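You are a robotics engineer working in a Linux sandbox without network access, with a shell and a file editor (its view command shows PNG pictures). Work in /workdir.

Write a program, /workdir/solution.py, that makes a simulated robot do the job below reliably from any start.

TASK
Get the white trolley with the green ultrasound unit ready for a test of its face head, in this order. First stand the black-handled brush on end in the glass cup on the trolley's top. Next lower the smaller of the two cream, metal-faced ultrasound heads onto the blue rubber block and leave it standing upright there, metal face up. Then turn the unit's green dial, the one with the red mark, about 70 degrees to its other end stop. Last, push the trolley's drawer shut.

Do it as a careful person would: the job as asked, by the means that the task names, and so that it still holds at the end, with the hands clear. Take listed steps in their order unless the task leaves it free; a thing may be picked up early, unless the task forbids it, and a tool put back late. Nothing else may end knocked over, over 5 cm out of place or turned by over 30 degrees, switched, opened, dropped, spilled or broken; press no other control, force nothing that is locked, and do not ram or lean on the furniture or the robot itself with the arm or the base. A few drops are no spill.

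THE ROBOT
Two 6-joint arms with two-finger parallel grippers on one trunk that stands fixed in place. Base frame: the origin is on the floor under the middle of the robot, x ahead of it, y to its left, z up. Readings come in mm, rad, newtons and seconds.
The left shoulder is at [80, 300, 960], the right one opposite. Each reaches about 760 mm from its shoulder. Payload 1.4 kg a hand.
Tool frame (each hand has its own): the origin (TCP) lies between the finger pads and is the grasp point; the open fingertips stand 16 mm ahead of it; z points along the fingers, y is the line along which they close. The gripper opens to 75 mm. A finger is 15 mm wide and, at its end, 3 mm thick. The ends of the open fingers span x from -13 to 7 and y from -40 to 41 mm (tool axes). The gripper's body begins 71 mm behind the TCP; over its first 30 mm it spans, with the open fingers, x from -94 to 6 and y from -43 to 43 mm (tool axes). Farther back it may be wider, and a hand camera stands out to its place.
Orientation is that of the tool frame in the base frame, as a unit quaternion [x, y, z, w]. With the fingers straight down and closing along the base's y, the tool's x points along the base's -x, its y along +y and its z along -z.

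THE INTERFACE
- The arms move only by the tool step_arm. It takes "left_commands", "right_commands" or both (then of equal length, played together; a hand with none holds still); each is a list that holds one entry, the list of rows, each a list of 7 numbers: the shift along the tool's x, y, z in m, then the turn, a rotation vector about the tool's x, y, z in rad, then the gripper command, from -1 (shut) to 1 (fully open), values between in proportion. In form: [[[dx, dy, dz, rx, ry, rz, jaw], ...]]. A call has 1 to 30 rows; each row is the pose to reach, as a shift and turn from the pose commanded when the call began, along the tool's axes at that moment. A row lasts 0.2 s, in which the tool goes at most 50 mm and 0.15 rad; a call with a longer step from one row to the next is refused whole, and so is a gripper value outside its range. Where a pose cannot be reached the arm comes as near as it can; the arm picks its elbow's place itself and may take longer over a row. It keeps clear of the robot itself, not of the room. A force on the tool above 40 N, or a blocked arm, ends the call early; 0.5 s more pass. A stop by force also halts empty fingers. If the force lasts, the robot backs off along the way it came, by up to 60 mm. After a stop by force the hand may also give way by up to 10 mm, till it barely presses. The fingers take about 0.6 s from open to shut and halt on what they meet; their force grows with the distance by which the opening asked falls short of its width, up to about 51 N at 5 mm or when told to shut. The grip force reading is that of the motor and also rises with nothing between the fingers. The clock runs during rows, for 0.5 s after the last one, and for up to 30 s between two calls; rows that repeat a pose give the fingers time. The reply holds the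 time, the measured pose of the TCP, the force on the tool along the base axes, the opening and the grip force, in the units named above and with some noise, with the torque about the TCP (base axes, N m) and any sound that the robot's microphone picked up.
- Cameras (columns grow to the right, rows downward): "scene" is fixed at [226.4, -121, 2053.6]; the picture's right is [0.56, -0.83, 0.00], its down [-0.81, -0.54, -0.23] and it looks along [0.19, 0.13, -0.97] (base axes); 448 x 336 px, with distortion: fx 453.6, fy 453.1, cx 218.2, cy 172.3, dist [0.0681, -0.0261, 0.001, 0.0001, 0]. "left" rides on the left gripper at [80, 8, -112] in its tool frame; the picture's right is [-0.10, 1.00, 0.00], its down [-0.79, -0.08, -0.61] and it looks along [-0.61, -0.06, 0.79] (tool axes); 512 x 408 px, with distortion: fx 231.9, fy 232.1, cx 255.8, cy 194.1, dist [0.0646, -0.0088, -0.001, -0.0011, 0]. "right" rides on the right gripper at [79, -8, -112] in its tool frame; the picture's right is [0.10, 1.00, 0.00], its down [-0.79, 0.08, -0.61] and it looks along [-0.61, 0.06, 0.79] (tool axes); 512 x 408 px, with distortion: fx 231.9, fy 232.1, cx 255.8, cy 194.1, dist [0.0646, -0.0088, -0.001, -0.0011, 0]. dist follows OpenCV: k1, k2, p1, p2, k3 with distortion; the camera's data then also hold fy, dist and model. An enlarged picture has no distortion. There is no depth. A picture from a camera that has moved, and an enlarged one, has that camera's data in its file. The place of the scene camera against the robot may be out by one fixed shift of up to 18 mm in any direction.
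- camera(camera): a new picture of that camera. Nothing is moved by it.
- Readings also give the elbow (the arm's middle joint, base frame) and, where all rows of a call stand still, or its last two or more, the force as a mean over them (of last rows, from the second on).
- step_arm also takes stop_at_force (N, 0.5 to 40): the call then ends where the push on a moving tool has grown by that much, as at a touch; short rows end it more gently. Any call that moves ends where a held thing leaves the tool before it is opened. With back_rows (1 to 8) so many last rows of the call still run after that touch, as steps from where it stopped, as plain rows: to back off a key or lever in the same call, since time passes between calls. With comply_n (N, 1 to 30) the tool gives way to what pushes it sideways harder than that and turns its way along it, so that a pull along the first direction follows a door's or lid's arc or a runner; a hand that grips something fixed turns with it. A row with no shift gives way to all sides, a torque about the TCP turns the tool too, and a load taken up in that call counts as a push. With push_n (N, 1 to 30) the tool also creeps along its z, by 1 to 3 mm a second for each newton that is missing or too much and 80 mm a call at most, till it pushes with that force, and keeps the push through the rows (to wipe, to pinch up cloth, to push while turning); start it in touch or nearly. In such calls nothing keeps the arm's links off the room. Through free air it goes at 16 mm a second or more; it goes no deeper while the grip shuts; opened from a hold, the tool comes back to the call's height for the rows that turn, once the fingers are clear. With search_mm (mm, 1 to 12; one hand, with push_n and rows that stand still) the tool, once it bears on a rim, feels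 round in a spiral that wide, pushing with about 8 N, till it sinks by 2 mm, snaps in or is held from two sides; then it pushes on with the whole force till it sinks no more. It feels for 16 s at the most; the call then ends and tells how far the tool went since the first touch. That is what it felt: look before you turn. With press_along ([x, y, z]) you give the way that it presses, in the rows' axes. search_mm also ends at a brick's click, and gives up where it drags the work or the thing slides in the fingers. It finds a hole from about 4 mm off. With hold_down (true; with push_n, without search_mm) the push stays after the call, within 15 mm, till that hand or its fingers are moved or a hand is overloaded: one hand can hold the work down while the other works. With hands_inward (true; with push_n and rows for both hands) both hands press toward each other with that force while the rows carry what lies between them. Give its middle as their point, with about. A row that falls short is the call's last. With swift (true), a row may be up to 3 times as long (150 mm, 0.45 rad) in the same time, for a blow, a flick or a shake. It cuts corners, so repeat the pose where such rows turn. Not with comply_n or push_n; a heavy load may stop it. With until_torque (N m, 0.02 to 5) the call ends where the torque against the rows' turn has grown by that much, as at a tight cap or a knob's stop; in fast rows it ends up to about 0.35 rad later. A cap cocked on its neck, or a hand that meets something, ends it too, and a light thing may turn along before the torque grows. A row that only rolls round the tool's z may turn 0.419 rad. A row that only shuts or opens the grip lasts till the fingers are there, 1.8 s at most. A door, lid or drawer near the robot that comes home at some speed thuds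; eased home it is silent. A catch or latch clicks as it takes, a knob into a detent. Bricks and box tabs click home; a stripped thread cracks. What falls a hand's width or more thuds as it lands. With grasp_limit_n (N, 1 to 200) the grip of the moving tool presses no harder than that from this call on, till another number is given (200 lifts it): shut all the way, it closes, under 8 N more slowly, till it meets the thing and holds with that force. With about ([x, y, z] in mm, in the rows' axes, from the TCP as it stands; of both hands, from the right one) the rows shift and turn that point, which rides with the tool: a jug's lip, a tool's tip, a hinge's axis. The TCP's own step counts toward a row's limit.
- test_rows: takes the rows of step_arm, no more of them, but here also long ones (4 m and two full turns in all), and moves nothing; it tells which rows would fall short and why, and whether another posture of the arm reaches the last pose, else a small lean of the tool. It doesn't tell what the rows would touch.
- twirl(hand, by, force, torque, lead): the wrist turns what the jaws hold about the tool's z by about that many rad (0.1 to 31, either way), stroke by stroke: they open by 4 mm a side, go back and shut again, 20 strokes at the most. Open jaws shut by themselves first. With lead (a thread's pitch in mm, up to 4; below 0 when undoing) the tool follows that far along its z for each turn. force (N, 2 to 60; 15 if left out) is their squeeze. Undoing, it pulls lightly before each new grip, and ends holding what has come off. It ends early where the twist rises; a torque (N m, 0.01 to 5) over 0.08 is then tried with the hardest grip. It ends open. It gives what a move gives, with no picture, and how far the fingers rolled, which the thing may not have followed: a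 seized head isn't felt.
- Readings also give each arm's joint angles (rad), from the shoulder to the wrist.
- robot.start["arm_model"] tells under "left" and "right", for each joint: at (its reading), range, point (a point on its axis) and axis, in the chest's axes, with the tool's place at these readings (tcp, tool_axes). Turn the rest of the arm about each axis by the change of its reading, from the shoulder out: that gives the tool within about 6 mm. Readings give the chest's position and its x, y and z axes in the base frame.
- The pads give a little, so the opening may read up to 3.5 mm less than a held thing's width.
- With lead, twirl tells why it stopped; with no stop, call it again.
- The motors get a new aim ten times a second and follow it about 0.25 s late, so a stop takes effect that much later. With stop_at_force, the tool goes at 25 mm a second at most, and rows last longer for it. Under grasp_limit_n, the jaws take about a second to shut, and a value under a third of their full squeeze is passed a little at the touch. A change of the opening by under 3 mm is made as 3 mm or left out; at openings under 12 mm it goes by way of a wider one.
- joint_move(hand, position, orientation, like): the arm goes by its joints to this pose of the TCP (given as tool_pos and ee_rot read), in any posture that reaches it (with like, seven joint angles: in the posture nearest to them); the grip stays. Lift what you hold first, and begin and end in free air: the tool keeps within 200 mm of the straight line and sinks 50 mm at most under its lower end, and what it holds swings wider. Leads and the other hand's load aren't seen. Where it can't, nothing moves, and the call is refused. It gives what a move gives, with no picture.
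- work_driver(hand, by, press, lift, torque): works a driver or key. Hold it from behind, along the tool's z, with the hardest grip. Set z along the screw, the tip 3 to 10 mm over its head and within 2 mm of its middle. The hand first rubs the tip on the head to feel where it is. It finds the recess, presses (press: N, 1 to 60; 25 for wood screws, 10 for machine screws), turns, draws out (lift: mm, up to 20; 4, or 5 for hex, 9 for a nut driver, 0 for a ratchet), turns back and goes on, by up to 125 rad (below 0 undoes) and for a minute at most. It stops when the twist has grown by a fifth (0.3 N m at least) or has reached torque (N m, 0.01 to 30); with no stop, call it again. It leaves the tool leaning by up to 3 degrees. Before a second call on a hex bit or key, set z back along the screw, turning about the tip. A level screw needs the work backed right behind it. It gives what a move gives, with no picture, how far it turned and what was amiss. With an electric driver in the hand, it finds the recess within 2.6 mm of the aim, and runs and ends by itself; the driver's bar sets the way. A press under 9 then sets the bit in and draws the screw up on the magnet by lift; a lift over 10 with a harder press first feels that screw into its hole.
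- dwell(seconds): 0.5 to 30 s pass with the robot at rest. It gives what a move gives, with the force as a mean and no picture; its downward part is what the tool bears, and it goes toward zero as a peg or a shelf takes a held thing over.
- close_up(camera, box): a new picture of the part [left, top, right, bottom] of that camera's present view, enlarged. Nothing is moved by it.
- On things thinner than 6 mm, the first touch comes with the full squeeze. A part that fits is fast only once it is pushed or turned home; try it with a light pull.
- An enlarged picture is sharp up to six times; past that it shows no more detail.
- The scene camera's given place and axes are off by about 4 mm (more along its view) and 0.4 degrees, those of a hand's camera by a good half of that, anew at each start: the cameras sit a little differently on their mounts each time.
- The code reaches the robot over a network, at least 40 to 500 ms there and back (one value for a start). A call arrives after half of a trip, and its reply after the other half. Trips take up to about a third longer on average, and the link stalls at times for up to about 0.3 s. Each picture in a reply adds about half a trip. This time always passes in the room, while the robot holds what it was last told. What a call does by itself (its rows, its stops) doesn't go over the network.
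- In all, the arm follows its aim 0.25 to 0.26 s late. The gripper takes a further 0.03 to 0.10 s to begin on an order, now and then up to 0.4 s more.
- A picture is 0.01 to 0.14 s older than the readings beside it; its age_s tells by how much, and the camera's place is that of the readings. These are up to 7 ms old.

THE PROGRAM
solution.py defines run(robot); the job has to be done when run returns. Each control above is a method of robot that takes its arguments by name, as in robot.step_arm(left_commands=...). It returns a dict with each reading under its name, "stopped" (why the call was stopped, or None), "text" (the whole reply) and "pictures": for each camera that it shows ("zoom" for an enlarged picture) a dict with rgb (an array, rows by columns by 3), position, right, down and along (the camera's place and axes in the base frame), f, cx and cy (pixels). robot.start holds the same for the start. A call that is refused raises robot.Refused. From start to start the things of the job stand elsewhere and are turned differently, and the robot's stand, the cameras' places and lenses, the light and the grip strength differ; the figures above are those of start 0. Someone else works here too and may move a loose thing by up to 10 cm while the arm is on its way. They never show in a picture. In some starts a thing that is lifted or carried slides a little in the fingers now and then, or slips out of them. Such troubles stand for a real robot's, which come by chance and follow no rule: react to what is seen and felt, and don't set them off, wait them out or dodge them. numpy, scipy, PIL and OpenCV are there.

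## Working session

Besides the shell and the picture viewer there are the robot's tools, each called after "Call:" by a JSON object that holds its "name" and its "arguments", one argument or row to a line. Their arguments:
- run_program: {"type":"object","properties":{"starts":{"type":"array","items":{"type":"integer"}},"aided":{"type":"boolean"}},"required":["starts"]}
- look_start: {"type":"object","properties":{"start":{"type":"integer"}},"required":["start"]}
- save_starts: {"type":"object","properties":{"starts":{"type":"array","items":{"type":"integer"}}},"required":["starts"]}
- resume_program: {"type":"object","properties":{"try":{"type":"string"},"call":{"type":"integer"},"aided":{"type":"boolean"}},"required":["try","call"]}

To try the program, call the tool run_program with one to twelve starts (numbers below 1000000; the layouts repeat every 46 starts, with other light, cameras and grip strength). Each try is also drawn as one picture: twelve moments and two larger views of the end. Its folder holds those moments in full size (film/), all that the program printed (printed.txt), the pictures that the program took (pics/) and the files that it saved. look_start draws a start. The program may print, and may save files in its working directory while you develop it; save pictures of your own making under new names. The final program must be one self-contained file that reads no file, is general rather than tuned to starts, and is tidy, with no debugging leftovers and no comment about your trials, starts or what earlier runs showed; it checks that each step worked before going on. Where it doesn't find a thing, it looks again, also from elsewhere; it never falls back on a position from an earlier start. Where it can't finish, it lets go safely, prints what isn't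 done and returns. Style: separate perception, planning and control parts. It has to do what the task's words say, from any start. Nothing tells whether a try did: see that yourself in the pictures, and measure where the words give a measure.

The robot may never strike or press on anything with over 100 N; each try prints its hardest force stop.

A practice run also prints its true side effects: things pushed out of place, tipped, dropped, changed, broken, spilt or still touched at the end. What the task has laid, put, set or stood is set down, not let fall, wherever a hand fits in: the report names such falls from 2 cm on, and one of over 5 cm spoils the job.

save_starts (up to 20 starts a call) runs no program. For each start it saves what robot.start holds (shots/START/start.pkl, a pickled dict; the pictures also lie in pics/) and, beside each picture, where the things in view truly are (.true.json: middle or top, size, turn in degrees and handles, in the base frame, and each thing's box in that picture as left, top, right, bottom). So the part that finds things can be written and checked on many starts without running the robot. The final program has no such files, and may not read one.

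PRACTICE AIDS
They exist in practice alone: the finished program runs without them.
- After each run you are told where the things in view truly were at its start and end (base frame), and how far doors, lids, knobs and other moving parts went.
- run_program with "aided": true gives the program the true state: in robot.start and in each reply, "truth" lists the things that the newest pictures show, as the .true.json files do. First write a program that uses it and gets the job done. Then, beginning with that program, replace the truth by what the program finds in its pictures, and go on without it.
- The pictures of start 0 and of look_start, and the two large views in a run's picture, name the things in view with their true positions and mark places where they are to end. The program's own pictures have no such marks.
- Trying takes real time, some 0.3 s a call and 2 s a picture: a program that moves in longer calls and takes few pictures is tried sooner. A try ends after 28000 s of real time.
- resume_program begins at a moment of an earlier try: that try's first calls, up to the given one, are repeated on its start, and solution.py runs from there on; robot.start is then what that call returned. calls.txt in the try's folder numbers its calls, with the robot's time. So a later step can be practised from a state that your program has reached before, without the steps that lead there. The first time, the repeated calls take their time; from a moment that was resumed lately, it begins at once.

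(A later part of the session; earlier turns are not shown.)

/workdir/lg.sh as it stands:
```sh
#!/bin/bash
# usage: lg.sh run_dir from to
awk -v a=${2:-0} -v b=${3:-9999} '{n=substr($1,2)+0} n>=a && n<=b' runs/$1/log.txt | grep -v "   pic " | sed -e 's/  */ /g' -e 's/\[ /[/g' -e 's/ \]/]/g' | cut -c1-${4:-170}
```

Call:
{"name": "run_program", "arguments": {
  "starts": [138,139,140,141,142,143,144,145,148,150,152,157],
  "aided": true
}}

```text
start 138: the program ran to its end; ended at 259 s after 120 calls; force stops 0; side effects: none; picture: runs/023_start138/film.png
truly, at the start (base frame, mm): mask brush middle [591.0, -117.0, 770.0], turned 139.0 degrees; stick cup middle [477.0, 251.0, 810.0], turned -135.0 degrees; face ultrasound head middle [378.0, 81.0, 834.0], turned -135.0 degrees; test block middle [410.0, 170.0, 783.0], turned -135.0 degrees; ultrasound unit head dial middle [660.0, -146.0, 853.0], turned to 0.0 degrees (shut 0.0, open 70.0); white trolley drawer middle [505.0, -61.0, 671.0], slid to 100.0 (shut 0.0, open 270.0); lip wands box middle [548.0, 315.0, 796.0], turned -45.0 degrees; ultrasound unit power button middle [479.0, 48.0, 857.0], slid to -0.0 (shut 0.0, open 2.0); eye shield middle [426.0, 103.0, 654.0], turned -49.0 degrees; ultrasound unit start button middle [578.0, -51.0, 857.0], slid to -0.0 (shut 0.0, open 2.0); ultrasound unit cord middle [687.0, 326.0, 763.0]; body ultrasound head middle [598.0, 194.0, 1106.0], turned -135.0 degrees; gel pad sachet middle [556.0, -120.0, 651.0], turned -42.0 degrees; eye shield middle [379.0, 53.0, 654.0], turned -41.0 degrees; gel pad sachet middle [624.0, -188.0, 651.0], turned -42.0 degrees; gel pad sachet middle [489.0, -53.0, 651.0], turned -46.0 degrees
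truly, at the end (base frame, mm): mask brush middle [465.0, 270.0, 854.0], turned 127.0 degrees; stick cup middle [477.0, 251.0, 810.0], turned -135.0 degrees; face ultrasound head middle [413.0, 169.0, 870.0], turned -150.0 degrees; test block middle [410.0, 170.0, 783.0], turned -135.0 degrees; ultrasound unit head dial middle [660.0, -146.0, 853.0], turned to 70.0 degrees (shut 0.0, open 70.0); white trolley drawer middle [576.0, 10.0, 671.0], slid to -0.0 (shut 0.0, open 270.0); lip wands box middle [548.0, 315.0, 796.0], turned -45.0 degrees; body ultrasound head middle [598.0, 194.0, 1106.0], turned -135.0 degrees
truly, parts that move: ultrasound unit head dial turns from 0 (shut) to 70 (open) degrees: 0 at the start, 0 to 70 on the way, 70 at the end; white trolley drawer slides from 0 (shut) to 270 (open) mm: 100 at the start, -0 to 100 on the way, -0 at the end; ultrasound unit power button slides from 0 (shut) to 2 (open) mm: -0 at the start, -0 to -0 on the way, -0 at the end; ultrasound unit start button slides from 0 (shut) to 2 (open) mm: -0 at the start, -0 to -0 on the way, -0 at the end
The job is done.
calls 120 pics 58 626s

start 139: the program ran to its end; ended at 427 s after 214 calls; force stops 4, the hardest at 42 N; side effects: none; picture: runs/023_start139/film.png
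truly, at the start (base frame, mm): mask brush middle [605.0, -142.0, 770.0], turned -58.0 degrees; stick cup middle [477.0, 251.0, 810.0], turned -135.0 degrees; face ultrasound head middle [378.0, 81.0, 834.0], turned -135.0 degrees; test block middle [410.0, 170.0, 783.0], turned -135.0 degrees; ultrasound unit head dial middle [660.0, -146.0, 853.0], turned to 0.0 degrees (shut 0.0, open 70.0); white trolley drawer middle [505.0, -61.0, 671.0], slid to 100.0 (shut 0.0, open 270.0); lip wands box middle [548.0, 315.0, 796.0], turned -45.0 degrees; ultrasound unit power button middle [479.0, 48.0, 857.0], slid to -0.0 (shut 0.0, open 2.0); eye shield middle [426.0, 103.0, 654.0], turned -49.0 degrees; ultrasound unit start button middle [578.0, -51.0, 857.0], slid to -0.0 (shut 0.0, open 2.0); ultrasound unit cord middle [687.0, 326.0, 763.0]; gel pad sachet middle [556.0, -120.0, 651.0], turned -42.0 degrees; body ultrasound head middle [598.0, 194.0, 1106.0], turned -135.0 degrees; eye shield middle [379.0, 53.0, 654.0], turned -41.0 degrees; gel pad sachet middle [624.0, -188.0, 651.0], turned -42.0 degrees; gel pad sachet middle [489.0, -53.0, 651.0], turned -46.0 degrees
truly, at the end (base frame, mm): mask brush middle [484.0, 269.0, 849.0], turned 68.0 degrees; stick cup middle [477.0, 251.0, 810.0], turned -135.0 degrees; face ultrasound head middle [408.0, 156.0, 870.0], turned -134.0 degrees; test block middle [410.0, 170.0, 783.0], turned -135.0 degrees; ultrasound unit head dial middle [660.0, -146.0, 853.0], turned to 70.0 degrees (shut 0.0, open 70.0); white trolley drawer middle [576.0, 10.0, 671.0], slid to -0.0 (shut 0.0, open 270.0); lip wands box middle [548.0, 315.0, 796.0], turned -45.0 degrees; body ultrasound head middle [598.0, 194.0, 1106.0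], turned -135.0 degrees
truly, parts that move: ultrasound unit head dial turns from 0 (shut) to 70 (open) degrees: 0 at the start, 0 to 70 on the way, 70 at the end; white trolley drawer slides from 0 (shut) to 270 (open) mm: 100 at the start, -0 to 100 on the way, -0 at the end; ultrasound unit power button slides from 0 (shut) to 2 (open) mm: -0 at the start, -0 to -0 on the way, -0 at the end; ultrasound unit start button slides from 0 (shut) to 2 (open) mm: -0 at the start, -0 to -0 on the way, -0 at the end
Setback: the right arm was stopped: stopped in row 3 (right hand): the force on the tool passed its limit at 42 N (the readings are from after the stop); the commanded pose is now the measured one
Setback: the right arm was stopped: stopped in row 2 (right hand): the force on the tool passed its limit at 40 N (the readings are from after the stop); the commanded pose is now the measured one
Setback: the right arm was stopped: stopped in row 2 (right hand): the force on the tool passed its limit at 41 N (the readings are from after the stop); the commanded pose is now the measured one
Setback: the right arm was stopped: stopped in row 2 (right hand): the force on the tool passed its limit at 42 N (the readings are from after the stop); the commanded pose is now the measured one
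Setback: the drawer is not shut
Setback: the drawer is not shut
The job is done.
calls 214 pics 103 874s

start 140: the program ran to its end; ended at 277 s after 124 calls; force stops 0; side effects: none; picture: runs/023_start140/film.png
truly, at the start (base frame, mm): mask brush middle [566.0, -178.0, 770.0], turned -51.0 degrees; stick cup middle [483.0, 163.0, 810.0], turned -136.0 degrees; face ultrasound head middle [378.0, 11.0, 834.0], turned -135.0 degrees; test block middle [410.0, 99.0, 783.0], turned -135.0 degrees; ultrasound unit head dial middle [660.0, -217.0, 853.0], turned to 0.0 degrees (shut 0.0, open 70.0); white trolley drawer middle [505.0, -131.0, 671.0], slid to 100.0 (shut 0.0, open 270.0); lip wands box middle [548.0, 244.0, 796.0], turned -45.0 degrees; ultrasound unit start button middle [578.0, -122.0, 857.0], slid to -0.0 (shut 0.0, open 2.0); ultrasound unit power button middle [479.0, -23.0, 857.0], slid to -0.0 (shut 0.0, open 2.0); gel pad sachet middle [556.0, -191.0, 651.0], turned -42.0 degrees; gel pad sachet middle [489.0, -124.0, 651.0], turned -46.0 degrees; ultrasound unit cord middle [687.0, 255.0, 763.0]; gel pad sachet middle [624.0, -259.0, 651.0], turned -42.0 degrees; eye shield middle [426.0, 32.0, 654.0], turned -49.0 degrees; body ultrasound head middle [598.0, 124.0, 1106.0], turned -135.0 degrees; eye shield middle [379.0, -18.0, 654.0], turned -41.0 degrees
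truly, at the end (base frame, mm): mask brush middle [489.0, 181.0, 849.0], turned 77.0 degrees; stick cup middle [483.0, 163.0, 810.0], turned -136.0 degrees; face ultrasound head middle [414.0, 95.0, 870.0], turned -135.0 degrees; test block middle [410.0, 99.0, 783.0], turned -135.0 degrees; ultrasound unit head dial middle [660.0, -217.0, 853.0], turned to 70.0 degrees (shut 0.0, open 70.0); white trolley drawer middle [576.0, -61.0, 671.0], slid to -0.0 (shut 0.0, open 270.0); lip wands box middle [548.0, 244.0, 796.0], turned -45.0 degrees; body ultrasound head middle [598.0, 124.0, 1106.0], turned -135.0 degrees
truly, parts that move: ultrasound unit head dial turns from 0 (shut) to 70 (open) degrees: 0 at the start, 0 to 70 on the way, 70 at the end; white trolley drawer slides from 0 (shut) to 270 (open) mm: 100 at the start, -0 to 100 on the way, -0 at the end; ultrasound unit start button slides from 0 (shut) to 2 (open) mm: -0 at the start, -0 to -0 on the way, -0 at the end; ultrasound unit power button slides from 0 (shut) to 2 (open) mm: -0 at the start, -0 to -0 on the way, -0 at the end
The job is done.
calls 124 pics 61 634s

start 141: the program ran to its end; ended at 265 s after 130 calls; force stops 0; side effects: none; picture: runs/023_start141/film.png
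truly, at the start (base frame, mm): mask brush middle [542.0, -154.0, 770.0], turned 120.0 degrees; stick cup middle [484.0, 182.0, 810.0], turned -15.0 degrees; face ultrasound head middle [396.0, -13.0, 834.0], turned 49.0 degrees; test block middle [410.0, 99.0, 783.0], turned -135.0 degrees; ultrasound unit head dial middle [660.0, -217.0, 853.0], turned to 0.0 degrees (shut 0.0, open 70.0); white trolley drawer middle [505.0, -131.0, 671.0], slid to 100.0 (shut 0.0, open 270.0); lip wands box middle [548.0, 244.0, 796.0], turned -45.0 degrees; ultrasound unit start button middle [578.0, -122.0, 857.0], slid to -0.0 (shut 0.0, open 2.0); gel pad sachet middle [556.0, -191.0, 651.0], turned -42.0 degrees; gel pad sachet middle [489.0, -124.0, 651.0], turned -46.0 degrees; ultrasound unit cord middle [687.0, 255.0, 763.0]; gel pad sachet middle [624.0, -259.0, 651.0], turned -42.0 degrees; eye shield middle [426.0, 32.0, 654.0], turned -49.0 degrees; body ultrasound head middle [598.0, 124.0, 1106.0], turned -135.0 degrees; eye shield middle [379.0, -18.0, 654.0], turned -41.0 degrees; ultrasound unit middle [672.0, -28.0, 979.0], turned -45.0 degrees
truly, at the end (base frame, mm): mask brush middle [488.0, 202.0, 849.0], turned 66.0 degrees; stick cup middle [484.0, 183.0, 810.0], turned -15.0 degrees; face ultrasound head middle [407.0, 97.0, 870.0], turned 34.0 degrees; test block middle [410.0, 99.0, 783.0], turned -135.0 degrees; ultrasound unit head dial middle [660.0, -217.0, 853.0], turned to 70.0 degrees (shut 0.0, open 70.0); white trolley drawer middle [576.0, -61.0, 671.0], slid to -0.0 (shut 0.0, open 270.0); lip wands box middle [548.0, 244.0, 796.0], turned -45.0 degrees; body ultrasound head middle [598.0, 124.0, 1106.0], turned -135.0 degrees; ultrasound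 unit start button middle [578.0, -122.0, 857.0], slid to -0.0 (shut 0.0, open 2.0)
truly, parts that move: ultrasound unit head dial turns from 0 (shut) to 70 (open) degrees: 0 at the start, 0 to 70 on the way, 70 at the end; white trolley drawer slides from 0 (shut) to 270 (open) mm: 100 at the start, -0 to 100 on the way, -0 at the end; ultrasound unit start button slides from 0 (shut) to 2 (open) mm: -0 at the start, -0 to -0 on the way, -0 at the end; ultrasound unit power button slides from 0 (shut) to 2 (open) mm: -0 at the start, -0 to -0 on the way, -0 at the end
The job is done.
calls 130 pics 64 648s

start 142: the program ran to its end; ended at 321 s after 140 calls; force stops 0; side effects: none; picture: runs/023_start142/film.png
truly, at the start (base frame, mm): mask brush middle [581.0, -122.0, 770.0], turned 119.0 degrees; stick cup middle [477.0, 251.0, 810.0], turned -135.0 degrees; face ultrasound head middle [378.0, 81.0, 834.0], turned -135.0 degrees; test block middle [410.0, 170.0, 783.0], turned -135.0 degrees; ultrasound unit head dial middle [660.0, -146.0, 853.0], turned to 0.0 degrees (shut 0.0, open 70.0); white trolley drawer middle [505.0, -61.0, 671.0], slid to 100.0 (shut 0.0, open 270.0); lip wands box middle [548.0, 315.0, 796.0], turned -45.0 degrees; ultrasound unit power button middle [479.0, 48.0, 857.0], slid to -0.0 (shut 0.0, open 2.0); eye shield middle [426.0, 103.0, 654.0], turned -49.0 degrees; ultrasound unit start button middle [578.0, -51.0, 857.0], slid to -0.0 (shut 0.0, open 2.0); ultrasound unit cord middle [687.0, 326.0, 763.0]; body ultrasound head middle [598.0, 194.0, 1106.0], turned -135.0 degrees; gel pad sachet middle [556.0, -120.0, 651.0], turned -42.0 degrees; eye shield middle [379.0, 53.0, 654.0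], turned -41.0 degrees; gel pad sachet middle [624.0, -188.0, 651.0], turned -42.0 degrees; gel pad sachet middle [489.0, -53.0, 651.0], turned -46.0 degrees
truly, at the end (base frame, mm): mask brush middle [485.0, 230.0, 852.0], turned -59.0 degrees; stick cup middle [477.0, 251.0, 810.0], turned -135.0 degrees; face ultrasound head middle [413.0, 168.0, 870.0], turned -151.0 degrees; test block middle [410.0, 170.0, 783.0], turned -135.0 degrees; ultrasound unit head dial middle [660.0, -146.0, 853.0], turned to 69.8 degrees (shut 0.0, open 70.0); white trolley drawer middle [576.0, 10.0, 671.0], slid to -0.0 (shut 0.0, open 270.0); lip wands box middle [548.0, 315.0, 796.0], turned -45.0 degrees; body ultrasound head middle [598.0, 194.0, 1106.0], turned -135.0 degrees
truly, parts that move: ultrasound unit head dial turns from 0 (shut) to 70 (open) degrees: 0 at the start, 0 to 70 on the way, 69.8 at the end; white trolley drawer slides from 0 (shut) to 270 (open) mm: 100 at the start, -0 to 100 on the way, -0 at the end; ultrasound unit power button slides from 0 (shut) to 2 (open) mm: -0 at the start, -0 to -0 on the way, -0 at the end; ultrasound unit start button slides from 0 (shut) to 2 (open) mm: -0 at the start, -0 to -0 on the way, -0 at the end
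The job is done.
calls 140 pics 62 727s

start 143: the program ran to its end; ended at 249 s after 117 calls; force stops 0; side effects: none; picture: runs/023_start143/film.png
truly, at the start (base frame, mm): mask brush middle [468.0, -13.0, 770.0], turned -44.0 degrees; stick cup middle [477.0, 251.0, 810.0], turned -135.0 degrees; face ultrasound head middle [378.0, 81.0, 834.0], turned -135.0 degrees; test block middle [410.0, 170.0, 783.0], turned -135.0 degrees; ultrasound unit head dial middle [660.0, -146.0, 853.0], turned to 0.0 degrees (shut 0.0, open 70.0); white trolley drawer middle [505.0, -61.0, 671.0], slid to 100.0 (shut 0.0, open 270.0); lip wands box middle [548.0, 315.0, 796.0], turned -45.0 degrees; ultrasound unit power button middle [479.0, 48.0, 857.0], slid to -0.0 (shut 0.0, open 2.0); eye shield middle [426.0, 103.0, 654.0], turned -49.0 degrees; ultrasound unit start button middle [578.0, -51.0, 857.0], slid to -0.0 (shut 0.0, open 2.0); body ultrasound head middle [598.0, 194.0, 1106.0], turned -135.0 degrees; gel pad sachet middle [556.0, -120.0, 651.0], turned -42.0 degrees; eye shield middle [379.0, 53.0, 654.0], turned -41.0 degrees; gel pad sachet middle [624.0, -188.0, 651.0], turned -42.0 degrees; gel pad sachet middle [489.0, -53.0, 651.0], turned -46.0 degrees; ultrasound unit middle [672.0, 42.0, 979.0], turned -45.0 degrees
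truly, at the end (base frame, mm): mask brush middle [494.0, 261.0, 848.0], turned 32.0 degrees; stick cup middle [478.0, 251.0, 810.0], turned -135.0 degrees; face ultrasound head middle [411.0, 171.0, 870.0], turned -135.0 degrees; test block middle [410.0, 170.0, 783.0], turned -135.0 degrees; ultrasound unit head dial middle [660.0, -146.0, 853.0], turned to 70.0 degrees (shut 0.0, open 70.0); white trolley drawer middle [576.0, 10.0, 671.0], slid to -0.0 (shut 0.0, open 270.0); lip wands box middle [548.0, 315.0, 796.0], turned -45.0 degrees; body ultrasound head middle [598.0, 194.0, 1106.0], turned -135.0 degrees
truly, parts that move: ultrasound unit head dial turns from 0 (shut) to 70 (open) degrees: 0 at the start, 0 to 70 on the way, 70 at the end; white trolley drawer slides from 0 (shut) to 270 (open) mm: 100 at the start, -0 to 100 on the way, -0 at the end; ultrasound unit power button slides from 0 (shut) to 2 (open) mm: -0 at the start, -0 to -0 on the way, -0 at the end; ultrasound unit start button slides from 0 (shut) to 2 (open) mm: -0 at the start, -0 to -0 on the way, -0 at the end
The job is done.
calls 117 pics 55 601s

start 144: the program ran to its end; ended at 317 s after 136 calls; force stops 0; side effects: none; picture: runs/023_start144/film.png
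truly, at the start (base frame, mm): mask brush middle [468.0, -11.0, 770.0], turned 127.0 degrees; stick cup middle [477.0, 251.0, 810.0], turned -135.0 degrees; face ultrasound head middle [378.0, 81.0, 834.0], turned -135.0 degrees; test block middle [410.0, 170.0, 783.0], turned -135.0 degrees; ultrasound unit head dial middle [660.0, -146.0, 853.0], turned to 0.0 degrees (shut 0.0, open 70.0); white trolley drawer middle [505.0, -61.0, 671.0], slid to 100.0 (shut 0.0, open 270.0); lip wands box middle [548.0, 315.0, 796.0], turned -45.0 degrees; ultrasound unit power button middle [479.0, 48.0, 857.0], slid to -0.0 (shut 0.0, open 2.0); ultrasound unit start button middle [578.0, -51.0, 857.0], slid to -0.0 (shut 0.0, open 2.0); eye shield middle [426.0, 103.0, 654.0], turned -49.0 degrees; ultrasound unit cord middle [687.0, 326.0, 763.0]; body ultrasound head middle [598.0, 194.0, 1106.0], turned -135.0 degrees; gel pad sachet middle [556.0, -120.0, 651.0], turned -42.0 degrees; eye shield middle [379.0, 53.0, 654.0], turned -41.0 degrees; gel pad sachet middle [624.0, -188.0, 651.0], turned -42.0 degrees; gel pad sachet middle [489.0, -53.0, 651.0], turned -46.0 degrees
truly, at the end (base frame, mm): mask brush middle [490.0, 265.0, 851.0], turned 39.0 degrees; stick cup middle [478.0, 251.0, 810.0], turned -135.0 degrees; face ultrasound head middle [410.0, 170.0, 870.0], turned -136.0 degrees; test block middle [410.0, 170.0, 783.0], turned -135.0 degrees; ultrasound unit head dial middle [660.0, -146.0, 853.0], turned to 69.5 degrees (shut 0.0, open 70.0); white trolley drawer middle [576.0, 10.0, 671.0], slid to -0.0 (shut 0.0, open 270.0); lip wands box middle [548.0, 315.0, 796.0], turned -45.0 degrees; body ultrasound head middle [598.0, 194.0, 1106.0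], turned -135.0 degrees
truly, parts that move: ultrasound unit head dial turns from 0 (shut) to 70 (open) degrees: 0 at the start, 0 to 70 on the way, 69.5 at the end; white trolley drawer slides from 0 (shut) to 270 (open) mm: 100 at the start, -0 to 100 on the way, -0 at the end; ultrasound unit power button slides from 0 (shut) to 2 (open) mm: -0 at the start, -0 to -0 on the way, -0 at the end; ultrasound unit start button slides from 0 (shut) to 2 (open) mm: -0 at the start, -0 to -0 on the way, -0 at the end
The job is done.
calls 136 pics 59 716s

start 145: the program ran to its end; ended at 275 s after 116 calls; force stops 0; side effects: none; picture: runs/023_start145/film.png
truly, at the start (base frame, mm): mask brush middle [525.0, -72.0, 770.0], turned 148.0 degrees; stick cup middle [477.0, 251.0, 810.0], turned -135.0 degrees; face ultrasound head middle [378.0, 81.0, 834.0], turned -135.0 degrees; test block middle [410.0, 170.0, 783.0], turned -135.0 degrees; ultrasound unit head dial middle [660.0, -146.0, 853.0], turned to 0.0 degrees (shut 0.0, open 70.0); white trolley drawer middle [505.0, -61.0, 671.0], slid to 100.0 (shut 0.0, open 270.0); lip wands box middle [548.0, 315.0, 796.0], turned -45.0 degrees; ultrasound unit power button middle [479.0, 48.0, 857.0], slid to -0.0 (shut 0.0, open 2.0); eye shield middle [426.0, 103.0, 654.0], turned -49.0 degrees; ultrasound unit start button middle [578.0, -51.0, 857.0], slid to -0.0 (shut 0.0, open 2.0); ultrasound unit cord middle [687.0, 326.0, 763.0]; body ultrasound head middle [598.0, 194.0, 1106.0], turned -135.0 degrees; gel pad sachet middle [556.0, -120.0, 651.0], turned -42.0 degrees; eye shield middle [379.0, 53.0, 654.0], turned -41.0 degrees; gel pad sachet middle [624.0, -188.0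, 651.0], turned -42.0 degrees; gel pad sachet middle [489.0, -53.0, 651.0], turned -46.0 degrees
truly, at the end (base frame, mm): mask brush middle [461.0, 262.0, 849.0], turned 147.0 degrees; stick cup middle [477.0, 251.0, 810.0], turned -135.0 degrees; face ultrasound head middle [411.0, 171.0, 870.0], turned -156.0 degrees; test block middle [410.0, 170.0, 783.0], turned -135.0 degrees; ultrasound unit head dial middle [660.0, -146.0, 853.0], turned to 70.0 degrees (shut 0.0, open 70.0); white trolley drawer middle [576.0, 10.0, 671.0], slid to -0.0 (shut 0.0, open 270.0); lip wands box middle [548.0, 315.0, 796.0], turned -45.0 degrees; body ultrasound head middle [598.0, 194.0, 1106.0], turned -135.0 degrees
truly, parts that move: ultrasound unit head dial turns from 0 (shut) to 70 (open) degrees: 0 at the start, 0 to 70 on the way, 70 at the end; white trolley drawer slides from 0 (shut) to 270 (open) mm: 100 at the start, -0 to 100 on the way, -0 at the end; ultrasound unit power button slides from 0 (shut) to 2 (open) mm: -0 at the start, -0 to -0 on the way, -0 at the end; ultrasound unit start button slides from 0 (shut) to 2 (open) mm: -0 at the start, -0 to -0 on the way, -0 at the end
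The job is done.
calls 116 pics 55 651s

start 148: the program ran to its end; ended at 316 s after 138 calls; force stops 0; side effects: none; picture: runs/023_start148/film.png
truly, at the start (base frame, mm): mask brush middle [492.0, 6.0, 770.0], turned 135.0 degrees; stick cup middle [477.0, 251.0, 810.0], turned -135.0 degrees; face ultrasound head middle [378.0, 81.0, 834.0], turned -135.0 degrees; test block middle [410.0, 170.0, 783.0], turned -135.0 degrees; ultrasound unit head dial middle [660.0, -146.0, 853.0], turned to 0.0 degrees (shut 0.0, open 70.0); white trolley drawer middle [505.0, -61.0, 671.0], slid to 100.0 (shut 0.0, open 270.0); lip wands box middle [548.0, 315.0, 796.0], turned -45.0 degrees; eye shield middle [426.0, 103.0, 654.0], turned -49.0 degrees; ultrasound unit start button middle [578.0, -51.0, 857.0], slid to -0.0 (shut 0.0, open 2.0); body ultrasound head middle [598.0, 194.0, 1106.0], turned -135.0 degrees; gel pad sachet middle [556.0, -120.0, 651.0], turned -42.0 degrees; eye shield middle [379.0, 53.0, 654.0], turned -41.0 degrees; gel pad sachet middle [624.0, -188.0, 651.0], turned -42.0 degrees; gel pad sachet middle [489.0, -53.0, 651.0], turned -46.0 degrees; ultrasound unit middle [672.0, 42.0, 979.0], turned -45.0 degrees; gel pad sachet middle [586.0, 41.0, 651.0], turned -46.0 degrees
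truly, at the end (base frame, mm): mask brush middle [493.0, 263.0, 850.0], turned 27.0 degrees; stick cup middle [478.0, 251.0, 810.0], turned -135.0 degrees; face ultrasound head middle [409.0, 169.0, 870.0], turned -150.0 degrees; test block middle [410.0, 170.0, 783.0], turned -135.0 degrees; ultrasound unit head dial middle [660.0, -146.0, 853.0], turned to 70.0 degrees (shut 0.0, open 70.0); white trolley drawer middle [576.0, 10.0, 671.0], slid to -0.0 (shut 0.0, open 270.0); lip wands box middle [548.0, 315.0, 796.0], turned -45.0 degrees; body ultrasound head middle [598.0, 194.0, 1106.0], turned -135.0 degrees; ultrasound unit power button middle [479.0, 48.0, 857.0], slid to -0.0 (shut 0.0, open 2.0)
truly, parts that move: ultrasound unit head dial turns from 0 (shut) to 70 (open) degrees: 0 at the start, 0 to 70 on the way, 70 at the end; white trolley drawer slides from 0 (shut) to 270 (open) mm: 100 at the start, -0 to 100 on the way, -0 at the end; ultrasound unit start button slides from 0 (shut) to 2 (open) mm: -0 at the start, -0 to -0 on the way, -0 at the end; ultrasound unit power button slides from 0 (shut) to 2 (open) mm: -0 at the start, -0 to -0 on the way, -0 at the end
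The job is done.
calls 138 pics 61 712s

start 150: the program ran to its end; ended at 301 s after 119 calls; force stops 0; side effects: none; picture: runs/023_start150/film.png
truly, at the start (base frame, mm): mask brush middle [523.0, -26.0, 770.0], turned -46.0 degrees; stick cup middle [477.0, 251.0, 810.0], turned -135.0 degrees; face ultrasound head middle [378.0, 81.0, 834.0], turned -135.0 degrees; test block middle [410.0, 170.0, 783.0], turned -135.0 degrees; white trolley drawer middle [505.0, -61.0, 671.0], slid to 100.0 (shut 0.0, open 270.0); lip wands box middle [548.0, 315.0, 796.0], turned -45.0 degrees; eye shield middle [426.0, 103.0, 654.0], turned -49.0 degrees; ultrasound unit start button middle [578.0, -51.0, 857.0], slid to -0.0 (shut 0.0, open 2.0); body ultrasound head middle [598.0, 194.0, 1106.0], turned -135.0 degrees; gel pad sachet middle [556.0, -120.0, 651.0], turned -42.0 degrees; eye shield middle [379.0, 53.0, 654.0], turned -41.0 degrees; gel pad sachet middle [624.0, -188.0, 651.0], turned -42.0 degrees; gel pad sachet middle [489.0, -53.0, 651.0], turned -46.0 degrees; ultrasound unit middle [672.0, 42.0, 979.0], turned -45.0 degrees; gel pad sachet middle [586.0, 41.0, 651.0], turned -46.0 degrees; hand lotion bottle middle [509.0, 276.0, 491.0], turned -86.0 degrees
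truly, at the end (base frame, mm): mask brush middle [492.0, 235.0, 854.0], turned -53.0 degrees; stick cup middle [477.0, 251.0, 810.0], turned -135.0 degrees; face ultrasound head middle [413.0, 168.0, 870.0], turned -151.0 degrees; test block middle [410.0, 170.0, 783.0], turned -135.0 degrees; ultrasound unit head dial middle [660.0, -146.0, 853.0], turned to 69.9 degrees (shut 0.0, open 70.0); white trolley drawer middle [576.0, 10.0, 671.0], slid to -0.0 (shut 0.0, open 270.0); lip wands box middle [548.0, 315.0, 796.0], turned -45.0 degrees; body ultrasound head middle [598.0, 194.0, 1106.0], turned -135.0 degrees
truly, parts that move: white trolley drawer slides from 0 (shut) to 270 (open) mm: 100 at the start, -0 to 100 on the way, -0 at the end; ultrasound unit start button slides from 0 (shut) to 2 (open) mm: -0 at the start, -0 to -0 on the way, -0 at the end; ultrasound unit head dial turns from 0 (shut) to 70 (open) degrees: 0 at the start, 0 to 70 on the way, 69.9 at the end; ultrasound unit power button slides from 0 (shut) to 2 (open) mm: -0 at the start, -0 to -0 on the way, -0 at the end
The job is done.
calls 119 pics 57 693s

start 152: the program ran to its end; ended at 358 s after 149 calls; force stops 0; side effects: none; picture: runs/023_start152/film.png
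truly, at the start (base frame, mm): mask brush middle [596.0, -138.0, 770.0], turned 134.0 degrees; stick cup middle [489.0, 236.0, 810.0], turned -41.0 degrees; face ultrasound head middle [378.0, 81.0, 834.0], turned -135.0 degrees; test block middle [410.0, 170.0, 783.0], turned -135.0 degrees; ultrasound unit head dial middle [660.0, -146.0, 853.0], turned to 0.0 degrees (shut 0.0, open 70.0); white trolley drawer middle [505.0, -61.0, 671.0], slid to 100.0 (shut 0.0, open 270.0); lip wands box middle [548.0, 315.0, 796.0], turned -45.0 degrees; ultrasound unit power button middle [479.0, 48.0, 857.0], slid to -0.0 (shut 0.0, open 2.0); eye shield middle [426.0, 103.0, 654.0], turned -49.0 degrees; ultrasound unit start button middle [578.0, -51.0, 857.0], slid to -0.0 (shut 0.0, open 2.0); ultrasound unit cord middle [687.0, 326.0, 763.0]; body ultrasound head middle [598.0, 194.0, 1106.0], turned -135.0 degrees; gel pad sachet middle [556.0, -120.0, 651.0], turned -42.0 degrees; eye shield middle [379.0, 53.0, 654.0], turned -41.0 degrees; gel pad sachet middle [624.0, -188.0, 651.0], turned -42.0 degrees; gel pad sachet middle [489.0, -53.0, 651.0], turned -46.0 degrees
truly, at the end (base frame, mm): mask brush middle [502.0, 218.0, 853.0], turned -59.0 degrees; stick cup middle [489.0, 236.0, 810.0], turned -41.0 degrees; face ultrasound head middle [411.0, 167.0, 870.0], turned -150.0 degrees; test block middle [410.0, 170.0, 783.0], turned -135.0 degrees; ultrasound unit head dial middle [660.0, -146.0, 853.0], turned to 70.0 degrees (shut 0.0, open 70.0); white trolley drawer middle [576.0, 10.0, 671.0], slid to -0.0 (shut 0.0, open 270.0); lip wands box middle [548.0, 315.0, 796.0], turned -45.0 degrees; body ultrasound head middle [598.0, 194.0, 1106.0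], turned -135.0 degrees
truly, parts that move: ultrasound unit head dial turns from 0 (shut) to 70 (open) degrees: 0 at the start, 0 to 70 on the way, 70 at the end; white trolley drawer slides from 0 (shut) to 270 (open) mm: 100 at the start, -0 to 100 on the way, -0 at the end; ultrasound unit power button slides from 0 (shut) to 2 (open) mm: -0 at the start, -0 to -0 on the way, -0 at the end; ultrasound unit start button slides from 0 (shut) to 2 (open) mm: -0 at the start, -0 to -0 on the way, -0 at the end
Setback: the brush is not where it was
The job is done.
calls 149 pics 68 782s

start 157: the program ran to its end; ended at 264 s after 117 calls; force stops 0; side effects: none; picture: runs/023_start157/film.png
truly, at the start (base frame, mm): mask brush middle [697.0, 275.0, 770.0], turned 0.0 degrees; stick cup middle [410.0, 465.0, 810.0], turned -90.0 degrees; face ultrasound head middle [542.0, 278.0, 834.0], turned 23.0 degrees; test block middle [420.0, 360.0, 783.0], turned -90.0 degrees; ultrasound unit head dial middle [820.0, 314.0, 853.0], turned to 0.0 degrees (shut 0.0, open 70.0); white trolley drawer middle [650.0, 264.0, 671.0], slid to 100.0 (shut 0.0, open 270.0); eye shield middle [479.0, 324.0, 654.0], turned -4.0 degrees; lip wands box middle [415.0, 560.0, 796.0], turned 0.0 degrees; eye shield middle [481.0, 256.0, 654.0], turned 4.0 degrees; ultrasound unit start button middle [695.0, 323.0, 857.0], slid to -0.0 (shut 0.0, open 2.0); body ultrasound head middle [535.0, 510.0, 1106.0], turned -90.0 degrees; gel pad sachet middle [634.0, 259.0, 651.0], turned -1.0 degrees; gel pad sachet middle [635.0, 394.0, 651.0], turned -1.0 degrees; ultrasound unit middle [695.0, 455.0, 979.0], turned 0.0 degrees; skin prep bottle middle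 [405.0, 375.0, 481.0], turned -42.0 degrees
truly, at the end (base frame, mm): mask brush middle [702.0, 298.0, 770.0], turned -18.0 degrees; stick cup middle [410.0, 465.0, 810.0], turned -90.0 degrees; face ultrasound head middle [542.0, 278.0, 834.0], turned 23.0 degrees; test block middle [420.0, 360.0, 783.0], turned -90.0 degrees; ultrasound unit head dial middle [820.0, 314.0, 853.0], turned to 0.0 degrees (shut 0.0, open 70.0); white trolley drawer middle [650.0, 264.0, 671.0], slid to 100.0 (shut 0.0, open 270.0); body ultrasound head middle [535.0, 510.0, 1106.0], turned -90.0 degrees; lip wands box middle [415.0, 560.0, 796.0], turned 0.0 degrees; eye shield middle [480.0, 396.0, 654.0], turned 3.0 degrees
truly, parts that move: ultrasound unit head dial turns from 0 (shut) to 70 (open) degrees: 0 at the start, 0 to 0 on the way, 0 at the end; white trolley drawer slides from 0 (shut) to 270 (open) mm: 100 at the start, 100 to 100 on the way, 100 at the end; ultrasound unit start button slides from 0 (shut) to 2 (open) mm: -0 at the start, -0 to -0 on the way, -0 at the end; ultrasound unit power button slides from 0 (shut) to 2 (open) mm: -0 at the start, -0 to -0 on the way, -0 at the end
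Setback: the brush is not where it was
Setback: the brush is not in the fingers
Setback: the brush is not where it was
Setback: the brush is not where it was
Setback: the brush is not where it was
Setback: the brush is not in the fingers
Stopped: the brush is out of reach. Not done: stand the brush in the cup; set the face head on the block; turn the dial; shut the drawer
calls 117 pics 57 606s
```

```bash
cd /workdir && grep -n "PRINT\|REPLY" runs/023_start139/log.txt | sed -e 's/  */ /g' | cut -c1-100; ./lg.sh 023_start139 92 215 150 | grep -v "plan_view\|settle\|align" | head -120
```

```text
185:[98] REPLY stopped in row 3 (right hand): the force on the tool passed its limit at 42 N (the re
186:[98] PRINT Setback: the right arm was stopped: stopped in row 3 (right hand): the force on the t
201:[109] REPLY stopped in row 2 (right hand): the force on the tool passed its limit at 40 N (the r
202:[109] PRINT Setback: the right arm was stopped: stopped in row 2 (right hand): the force on the 
217:[120] REPLY stopped in row 2 (right hand): the force on the tool passed its limit at 41 N (the r
218:[120] PRINT Setback: the right arm was stopped: stopped in row 2 (right hand): the force on the 
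234:[131] REPLY stopped in row 2 (right hand): the force on the tool passed its limit at 42 N (the r
235:[131] PRINT Setback: the right arm was stopped: stopped in row 2 (right hand): the force on the 
253:[143] REPLY None click []
279:[158] REPLY None click []
290:[164] PRINT Setback: the drawer is not shut
314:[182] PRINT Setback: the drawer is not shut
355:[211] PRINT The job is done.
358:[214] PRINT calls 214 pics 103 874s
[92] find_mark -0.61 
[92] plan_dial Plan(c10.9 clr7 p[134.1 -2.3 866.8] z[60. 76.6 -23.]) 
[92] plan_dial Plan(c0.3 clr7 p[175.4 -8.9 861.] z[-9.7 98.5 -14.4]) 
[93] grip (36.0,) right at [196. -26.9 929.1] w36.3 F[-5.7 1.7 -0.2] 2.9s
[94] travel right at [160.5 -25.2 856.9] miss [-0.2 -1.5 -3.9] [-0.6 0.3 -0.3] w36.3 F[2.4 -1. -2.7] dq [0. -0.2 0.2 -0.4 0.3 0.1] 10.9s
[95] line right at [166.6 14. 858.7] miss [0.9 0.3 2.1] [0.2 -0.3 -0.1] w36.3 F[-4.2 -1.2 2.] 3.1s
[98] REPLY stopped in row 3 (right hand): the force on the tool passed its limit at 42 N (the readings are from after the stop); the commanded pose is
[98] PRINT Setback: the right arm was stopped: stopped in row 3 (right hand): the force on the tool passed its limit at 42 N (the readings are from af
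[102] find_mark -0.60 
[102] plan_dial Plan(c10.9 clr7 p[134.1 -2.3 866.8] z[60. 76.6 -23.]) 
[102] plan_dial Plan(c0.3 clr7 p[175.4 -8.9 861.] z[-9.7 98.5 -14.4]) 
[103] grip (36.0,) right at [168.1 22.1 860.4] w36.6 F[-1.8 -1.3 0.8] 4.1s
[105] travel right at [158.8 -24.3 856.9] miss [-1.9 -0.6 -4.] [-0.4 0.6 0.2] w36.3 F[2.6 0.5 -3.2] dq [-0.1 -0.2 0.2 -0.2 0.1 -0.2] 5.1s
[106] line right at [165.9 13.8 859.5] miss [0.2 0.1 2.9] [0.2 -0.3 0.1] w36.3 F[-4.5 -1.1 1.8] 3.1s
[109] REPLY stopped in row 2 (right hand): the force on the tool passed its limit at 40 N (the readings are from after the stop); the commanded pose i
[109] PRINT Setback: the right arm was stopped: stopped in row 2 (right hand): the force on the tool passed its limit at 40 N (the readings are from a
[113] find_mark -0.60 
[113] plan_dial Plan(c10.9 clr7 p[134.1 -2.3 866.8] z[60. 76.6 -23.]) 
[113] plan_dial Plan(c0.3 clr7 p[175.4 -8.9 861.] z[-9.7 98.5 -14.4]) 
[114] grip (36.0,) right at [167.1 22.7 860.4] w36.6 F[-1.8 -1.9 -0.1] 4.6s
[116] travel right at [159. -24.6 855.2] miss [-1.6 -0.9 -5.6] [-0.4 0.4 0.2] w36.3 F[2.7 0.4 -2.4] dq [-0. -0.6 0.1 0.2 0.2 -0.] 6.0s
[117] line right at [166.3 14. 858.] miss [0.6 0.3 1.4] [0.1 0.1 -0.1] w36.3 F[-5.5 -1.4 3.2] 3.8s
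[120] REPLY stopped in row 2 (right hand): the force on the tool passed its limit at 41 N (the readings are from after the stop); the commanded pose i
[120] PRINT Setback: the right arm was stopped: stopped in row 2 (right hand): the force on the tool passed its limit at 41 N (the readings are from a
[124] find_mark -0.61 
[124] plan_dial Plan(c10.9 clr7 p[134.1 -2.3 866.8] z[60. 76.6 -23.]) 
[124] plan_dial Plan(c0.3 clr7 p[175.4 -8.9 861.] z[-9.7 98.5 -14.4]) 
[125] grip (36.0,) right at [166.8 23.5 860.4] w36.3 F[-1. 0. -0.2] 2.1s
[127] travel right at [159.2 -25. 855.8] miss [-1.5 -1.3 -5.] [-0.4 0.5 0.4] w36.3 F[3.1 0.8 -2.8] dq [0.1 -0.5 0.1 0. 0.5 -0.] 3.9s
[128] line right at [165.9 14. 858.8] miss [0.2 0.3 2.2] [0.3 -0.1 -0.3] w36.3 F[-2.8 -0.7 2.5] 2.7s
[131] REPLY stopped in row 2 (right hand): the force on the tool passed its limit at 42 N (the readings are from after the stop); the commanded pose i
[131] PRINT Setback: the right arm was stopped: stopped in row 2 (right hand): the force on the tool passed its limit at 42 N (the readings are from a
[135] find_mark -0.61 
[135] plan_dial Plan(c10.9 clr7 p[134.1 -2.3 866.8] z[60. 76.6 -23.]) 
[135] plan_dial Plan(c0.3 clr7 p[175.4 -8.9 861.] z[-9.7 98.5 -14.4]) 
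[136] grip (36.0,) right at [166.7 22.8 860.4] w36.6 F[-1.2 -1.2 0.8] 3.5s
[138] travel right at [158.7 -25.3 855.8] miss [-1.9 -1.6 -5.1] [-0.5 0.4 0.1] w36.3 F[4.5 1.3 -3.8] dq [-0. -0.4 0.3 0. 0.1 0.] 5.4s
[139] line right at [166.3 14.4 859.1] miss [0.6 0.7 2.5] [-0.1 -0.1 0.] w36.3 F[-3.6 -0.5 2.2] 3.1s
[141] line right at [168.3 35.5 855.6] miss [-0.3 0.1 1.4] [0.2 -0. 0.3] w36.6 F[-4.6 -1.4 1.7] 4.8s
[142] grip (0, 25) right at [166.3 35.8 851.2] w24.4 F[-2.6 -0.5 1.9] 4.4s
[143] REPLY None click []
[143] TRUE ultrasound unit head dial 70.0
[143] line right at [171.8 35.2 853.7] miss [0.8 -0.2 -0.7] [0.4 -2.6 0.5] w24.4 F[-5.4 0.5 0.2] 12.9s
[144] grip (36.0,) right at [171.1 35.5 855.] w36.3 F[-3.1 0.3 0.8] 2.5s
[145] line right at [173.7 -10.2 855.4] miss [-1.7 -1.3 -5.6] [-0.5 0.3 -0.1] w36.3 F[5. 0.8 -1.8] 2.8s
[149] find_mark 0.61 
[151] find_drawer Match(v[100.41] z708 s[99 99] f[47 97] e77) 
[152] travel right at [-46.1 -140.5 840.6] miss [-0.5 -0.5 -1.4] [-0.4 0.3 0.] w36.3 F[3.2 1.9 -1.8] dq [-0. -0.3 -0.2 0.3 -0.2 0.] 8.1s
[155] find_drawer Match(v[102.59] z708 s[99 99] f[87 99] e704) 
[155] plan_drawer Plan(c2.5 clr15 p[-51.9 -33.4 713.] z[43.3 75. -50.]) 
[155] plan_drawer Plan(c0.5 clr25 p[49. -36.3 709.1] z[-25. 93.3 -25.9]) 
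[156] grip (0,) right at [-45.6 -141. 840.5] w0.0 F[2.6 1.3 -1.] 3.3s
[157] travel right at [47.1 -179.2 710.3] miss [-1.9 -0.3 1.2] [0.1 -0.1 -0.] w0.0 F[0.9 -0.7 0.9] dq [0.1 -0.1 0.6 0.9 0.1 -0.4] 9.2s
[158] REPLY None click []
[158] TRUE white trolley drawer -0.0
[158] line right at [49. -41.2 711.5] miss [-0. -10.9 2.4] [0.1 1.6 1.3] w0.0 F[-9. -8. 7.5] 7.4s
[159] line right at [46.6 -93. 706.2] miss [-2.4 -1.8 -3.] [-0.4 0.3 0.1] w0.0 F[2.1 0.3 -2.9] 3.5s
[160] travel right at [95.5 -408.6 1039.8] miss [0.8 -1.9 0.4] [-0. -0.1 -0.3] w0.0 F[0.7 2.2 -3.8] dq [0.5 0.1 0. -0. 0. 0.2] 5.8s
[164] find_drawer Match(v[19.47] z708 s[99 99] f[71 94] e373) 
[164] PRINT Setback: the drawer is not shut
[165] grip (28.0,) right at [96.7 -409.3 1040.2] w28.1 F[-0.2 0.2 -1.6] 2.1s
[170] find_drawer Match(v[18.61] z708 s[99 99] f[70 93] e336) 
[170] plan_drawer Plan(c1.0 clr26 p[-52.7 -34.8 709.1] z[48.3 83.7 -25.9]) 
[170] plan_drawer Plan(c0.5 clr25 p[49. -36.3 709.1] z[-25. 93.3 -25.9]) 
[171] grip (0,) right at [89.8 -414.1 1089.3] w0.0 F[-1.3 1.6 -3.3] 2.7s
[172] travel right at [48.4 -95.6 710.1] miss [-0.6 -0.6 0.9] [-0.2 -0.2 0.1] w0.0 F[1.3 -1.2 2.3] dq [0. -0.5 0.4 -0.6 0.1 -0.6] 9.0s
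[173] line right at [48.8 -41.6 711.8] miss [-0.2 -11.3 2.6] [-0.1 1.8 1.1] w0.0 F[-9.3 -7.9 6.9] 4.1s
[174] line right at [48.7 -40.8 712.] miss [-0.3 -20.5 2.9] [0.2 3.1 2.2] w0.3 F[-12.5 -11.9 9.5] 4.2s
[175] line right at [48.3 -39.4 712.1] miss [-0.7 -31. 2.9] [0.4 4.9 3.8] w0.3 F[-14. -17.9 6.4] 6.4s
[176] line right at [47.9 -38.3 712.] miss [-1.1 -44. 2.9] [0.2 7.2 6.] w0.3 F[-20.2 -22.3 13.8] 5.6s
[177] line right at [46.6 -89.8 705.2] miss [-2.4 -1.5 -4.] [-0.3 0.5 -0.2] w0.0 F[1.3 -0.4 -3.5] 5.6s
[178] travel right at [93.7 -408.8 1039.7] miss [-1.3 -1.1 0.3] [0.2 0. -0.1] w0.0 F[1.8 -0.3 -0.6] dq [0.2 0.3 -0.2 0.1 -0.2 0.1] 5.7s
[182] find_drawer Match(v[19.45] z708 s[99 99] f[70 94] e369) 
[182] PRINT Setback: the drawer is not shut
[183] grip (28.0,) right at [94.2 -410.5 1040.4] w28.1 F[0.2 0.5 -2.2] 
[185] travel right at [94.7 -408. 1039.3] miss [-0.3 0. -0.1] [-0.1 0.3 -0.1] w28.1 F[2.7 -0.7 2.3] dq [0. -0.3 -0.2 -0.3 0. 0.1] 2.0s
[189] find_drawer Match(v[16.97] z708 s[99 99] f[66 94] e354) 
[190] travel right at [69.8 -175.2 828.1] miss [-0.5 -2.2 -0.8] [-0.1 0.1 0.1] w28.1 F[-1.4 -0.4 1.6] dq [-0.2 -0.1 0.4 -0.1 0. 0.4] 3.8s
[194] find_drawer Match(v[2.51] z708 s[99 99] f[91 98] e861) 
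[194] plan_drawer Plan(c1.0 clr26 p[-52.7 -34.8 709.1] z[48.3 83.7 -25.9]) 
[194] plan_drawer Plan(c0.5 clr25 p[49. -36.3 709.1] z[-25. 93.3 -25.9]) 
[195] grip (0,) right at [68.5 -175. 826.2] w0.3 F[-1.4 0. 0.9] 2.7s
[196] travel right at [46.7 -80. 708.3] miss [-2.3 -1.2 -0.8] [-0.2 0.5 0.] w0.3 F[1. -1.5 1.9] dq [0.1 0.1 0.4 0.4 0. 0.4] 4.8s
[197] line right at [49. -42. 710.7] miss [0. -11.6 1.6] [0.1 2.2 1.] w0.3 F[-8.3 -8. 6.6] 3.6s
[198] line right at [48.4 -41.2 710.8] miss [-0.6 -20.8 1.7] [0.2 3.4 2.4] w0.3 F[-12.1 -12.2 8.3] 4.2s
[199] line right at [48.1 -40. 711.2] miss [-0.9 -31.6 2.1] [-0.1 5.3 3.8] w0.3 F[-16.3 -16.9 11.3] 5.6s
[200] line right at [47.6 -38.8 711.3] miss [-1.4 -44.5 2.1] [0.1 7.2 5.9] w0.3 F[-18.7 -21.7 12.7] 6.0s
[201] line right at [46.8 -91.1 705.] miss [-2.2 -2.3 -4.1] [-0.3 0.5 0.2] w0.3 F[0.2 0.6 -4.] 5.5s
[202] travel right at [96.1 -408.6 1039.7] miss [1. -0.5 0.3] [0.2 0.1 -0.2] w0.3 F[1.4 -0.7 -1.4] dq [0.4 -0.2 0.2 0. -0.3 0.2] 5.9s
[206] find_drawer Match(v[19.21] z708 s[99 99] f[69 94] e362) 
[207] travel right at [4.6 -151.3 798.7] miss [-0.8 -2.2 -0.4] [-0.3 0.4 -0.] w0.3 F[0.7 -0.1 3.] dq [-0.2 -0.3 0.2 -0.6 0.3 0.] 6.8s
[211] find_drawer Match(v[5.72] z708 s[99 99] f[93 98] e1099) 
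[211] PRINT The job is done.
[212] grip (28.3,) right at [4.8 -151.4 799.2] w28.1 F[-0.4 -1.5 2.] 2.0s
[214] travel right at [94.7 -407.8 1038.5] miss [-0.8 0.1 -0.9] [-0. -0.1 -0.] w28.1 F[0.2 0.7 -1.6] dq [-0.1 0.3 -0.5 -0.3 0.1 -0.2] 5.1s
[214] PRINT calls 214 pics 103 874s
```

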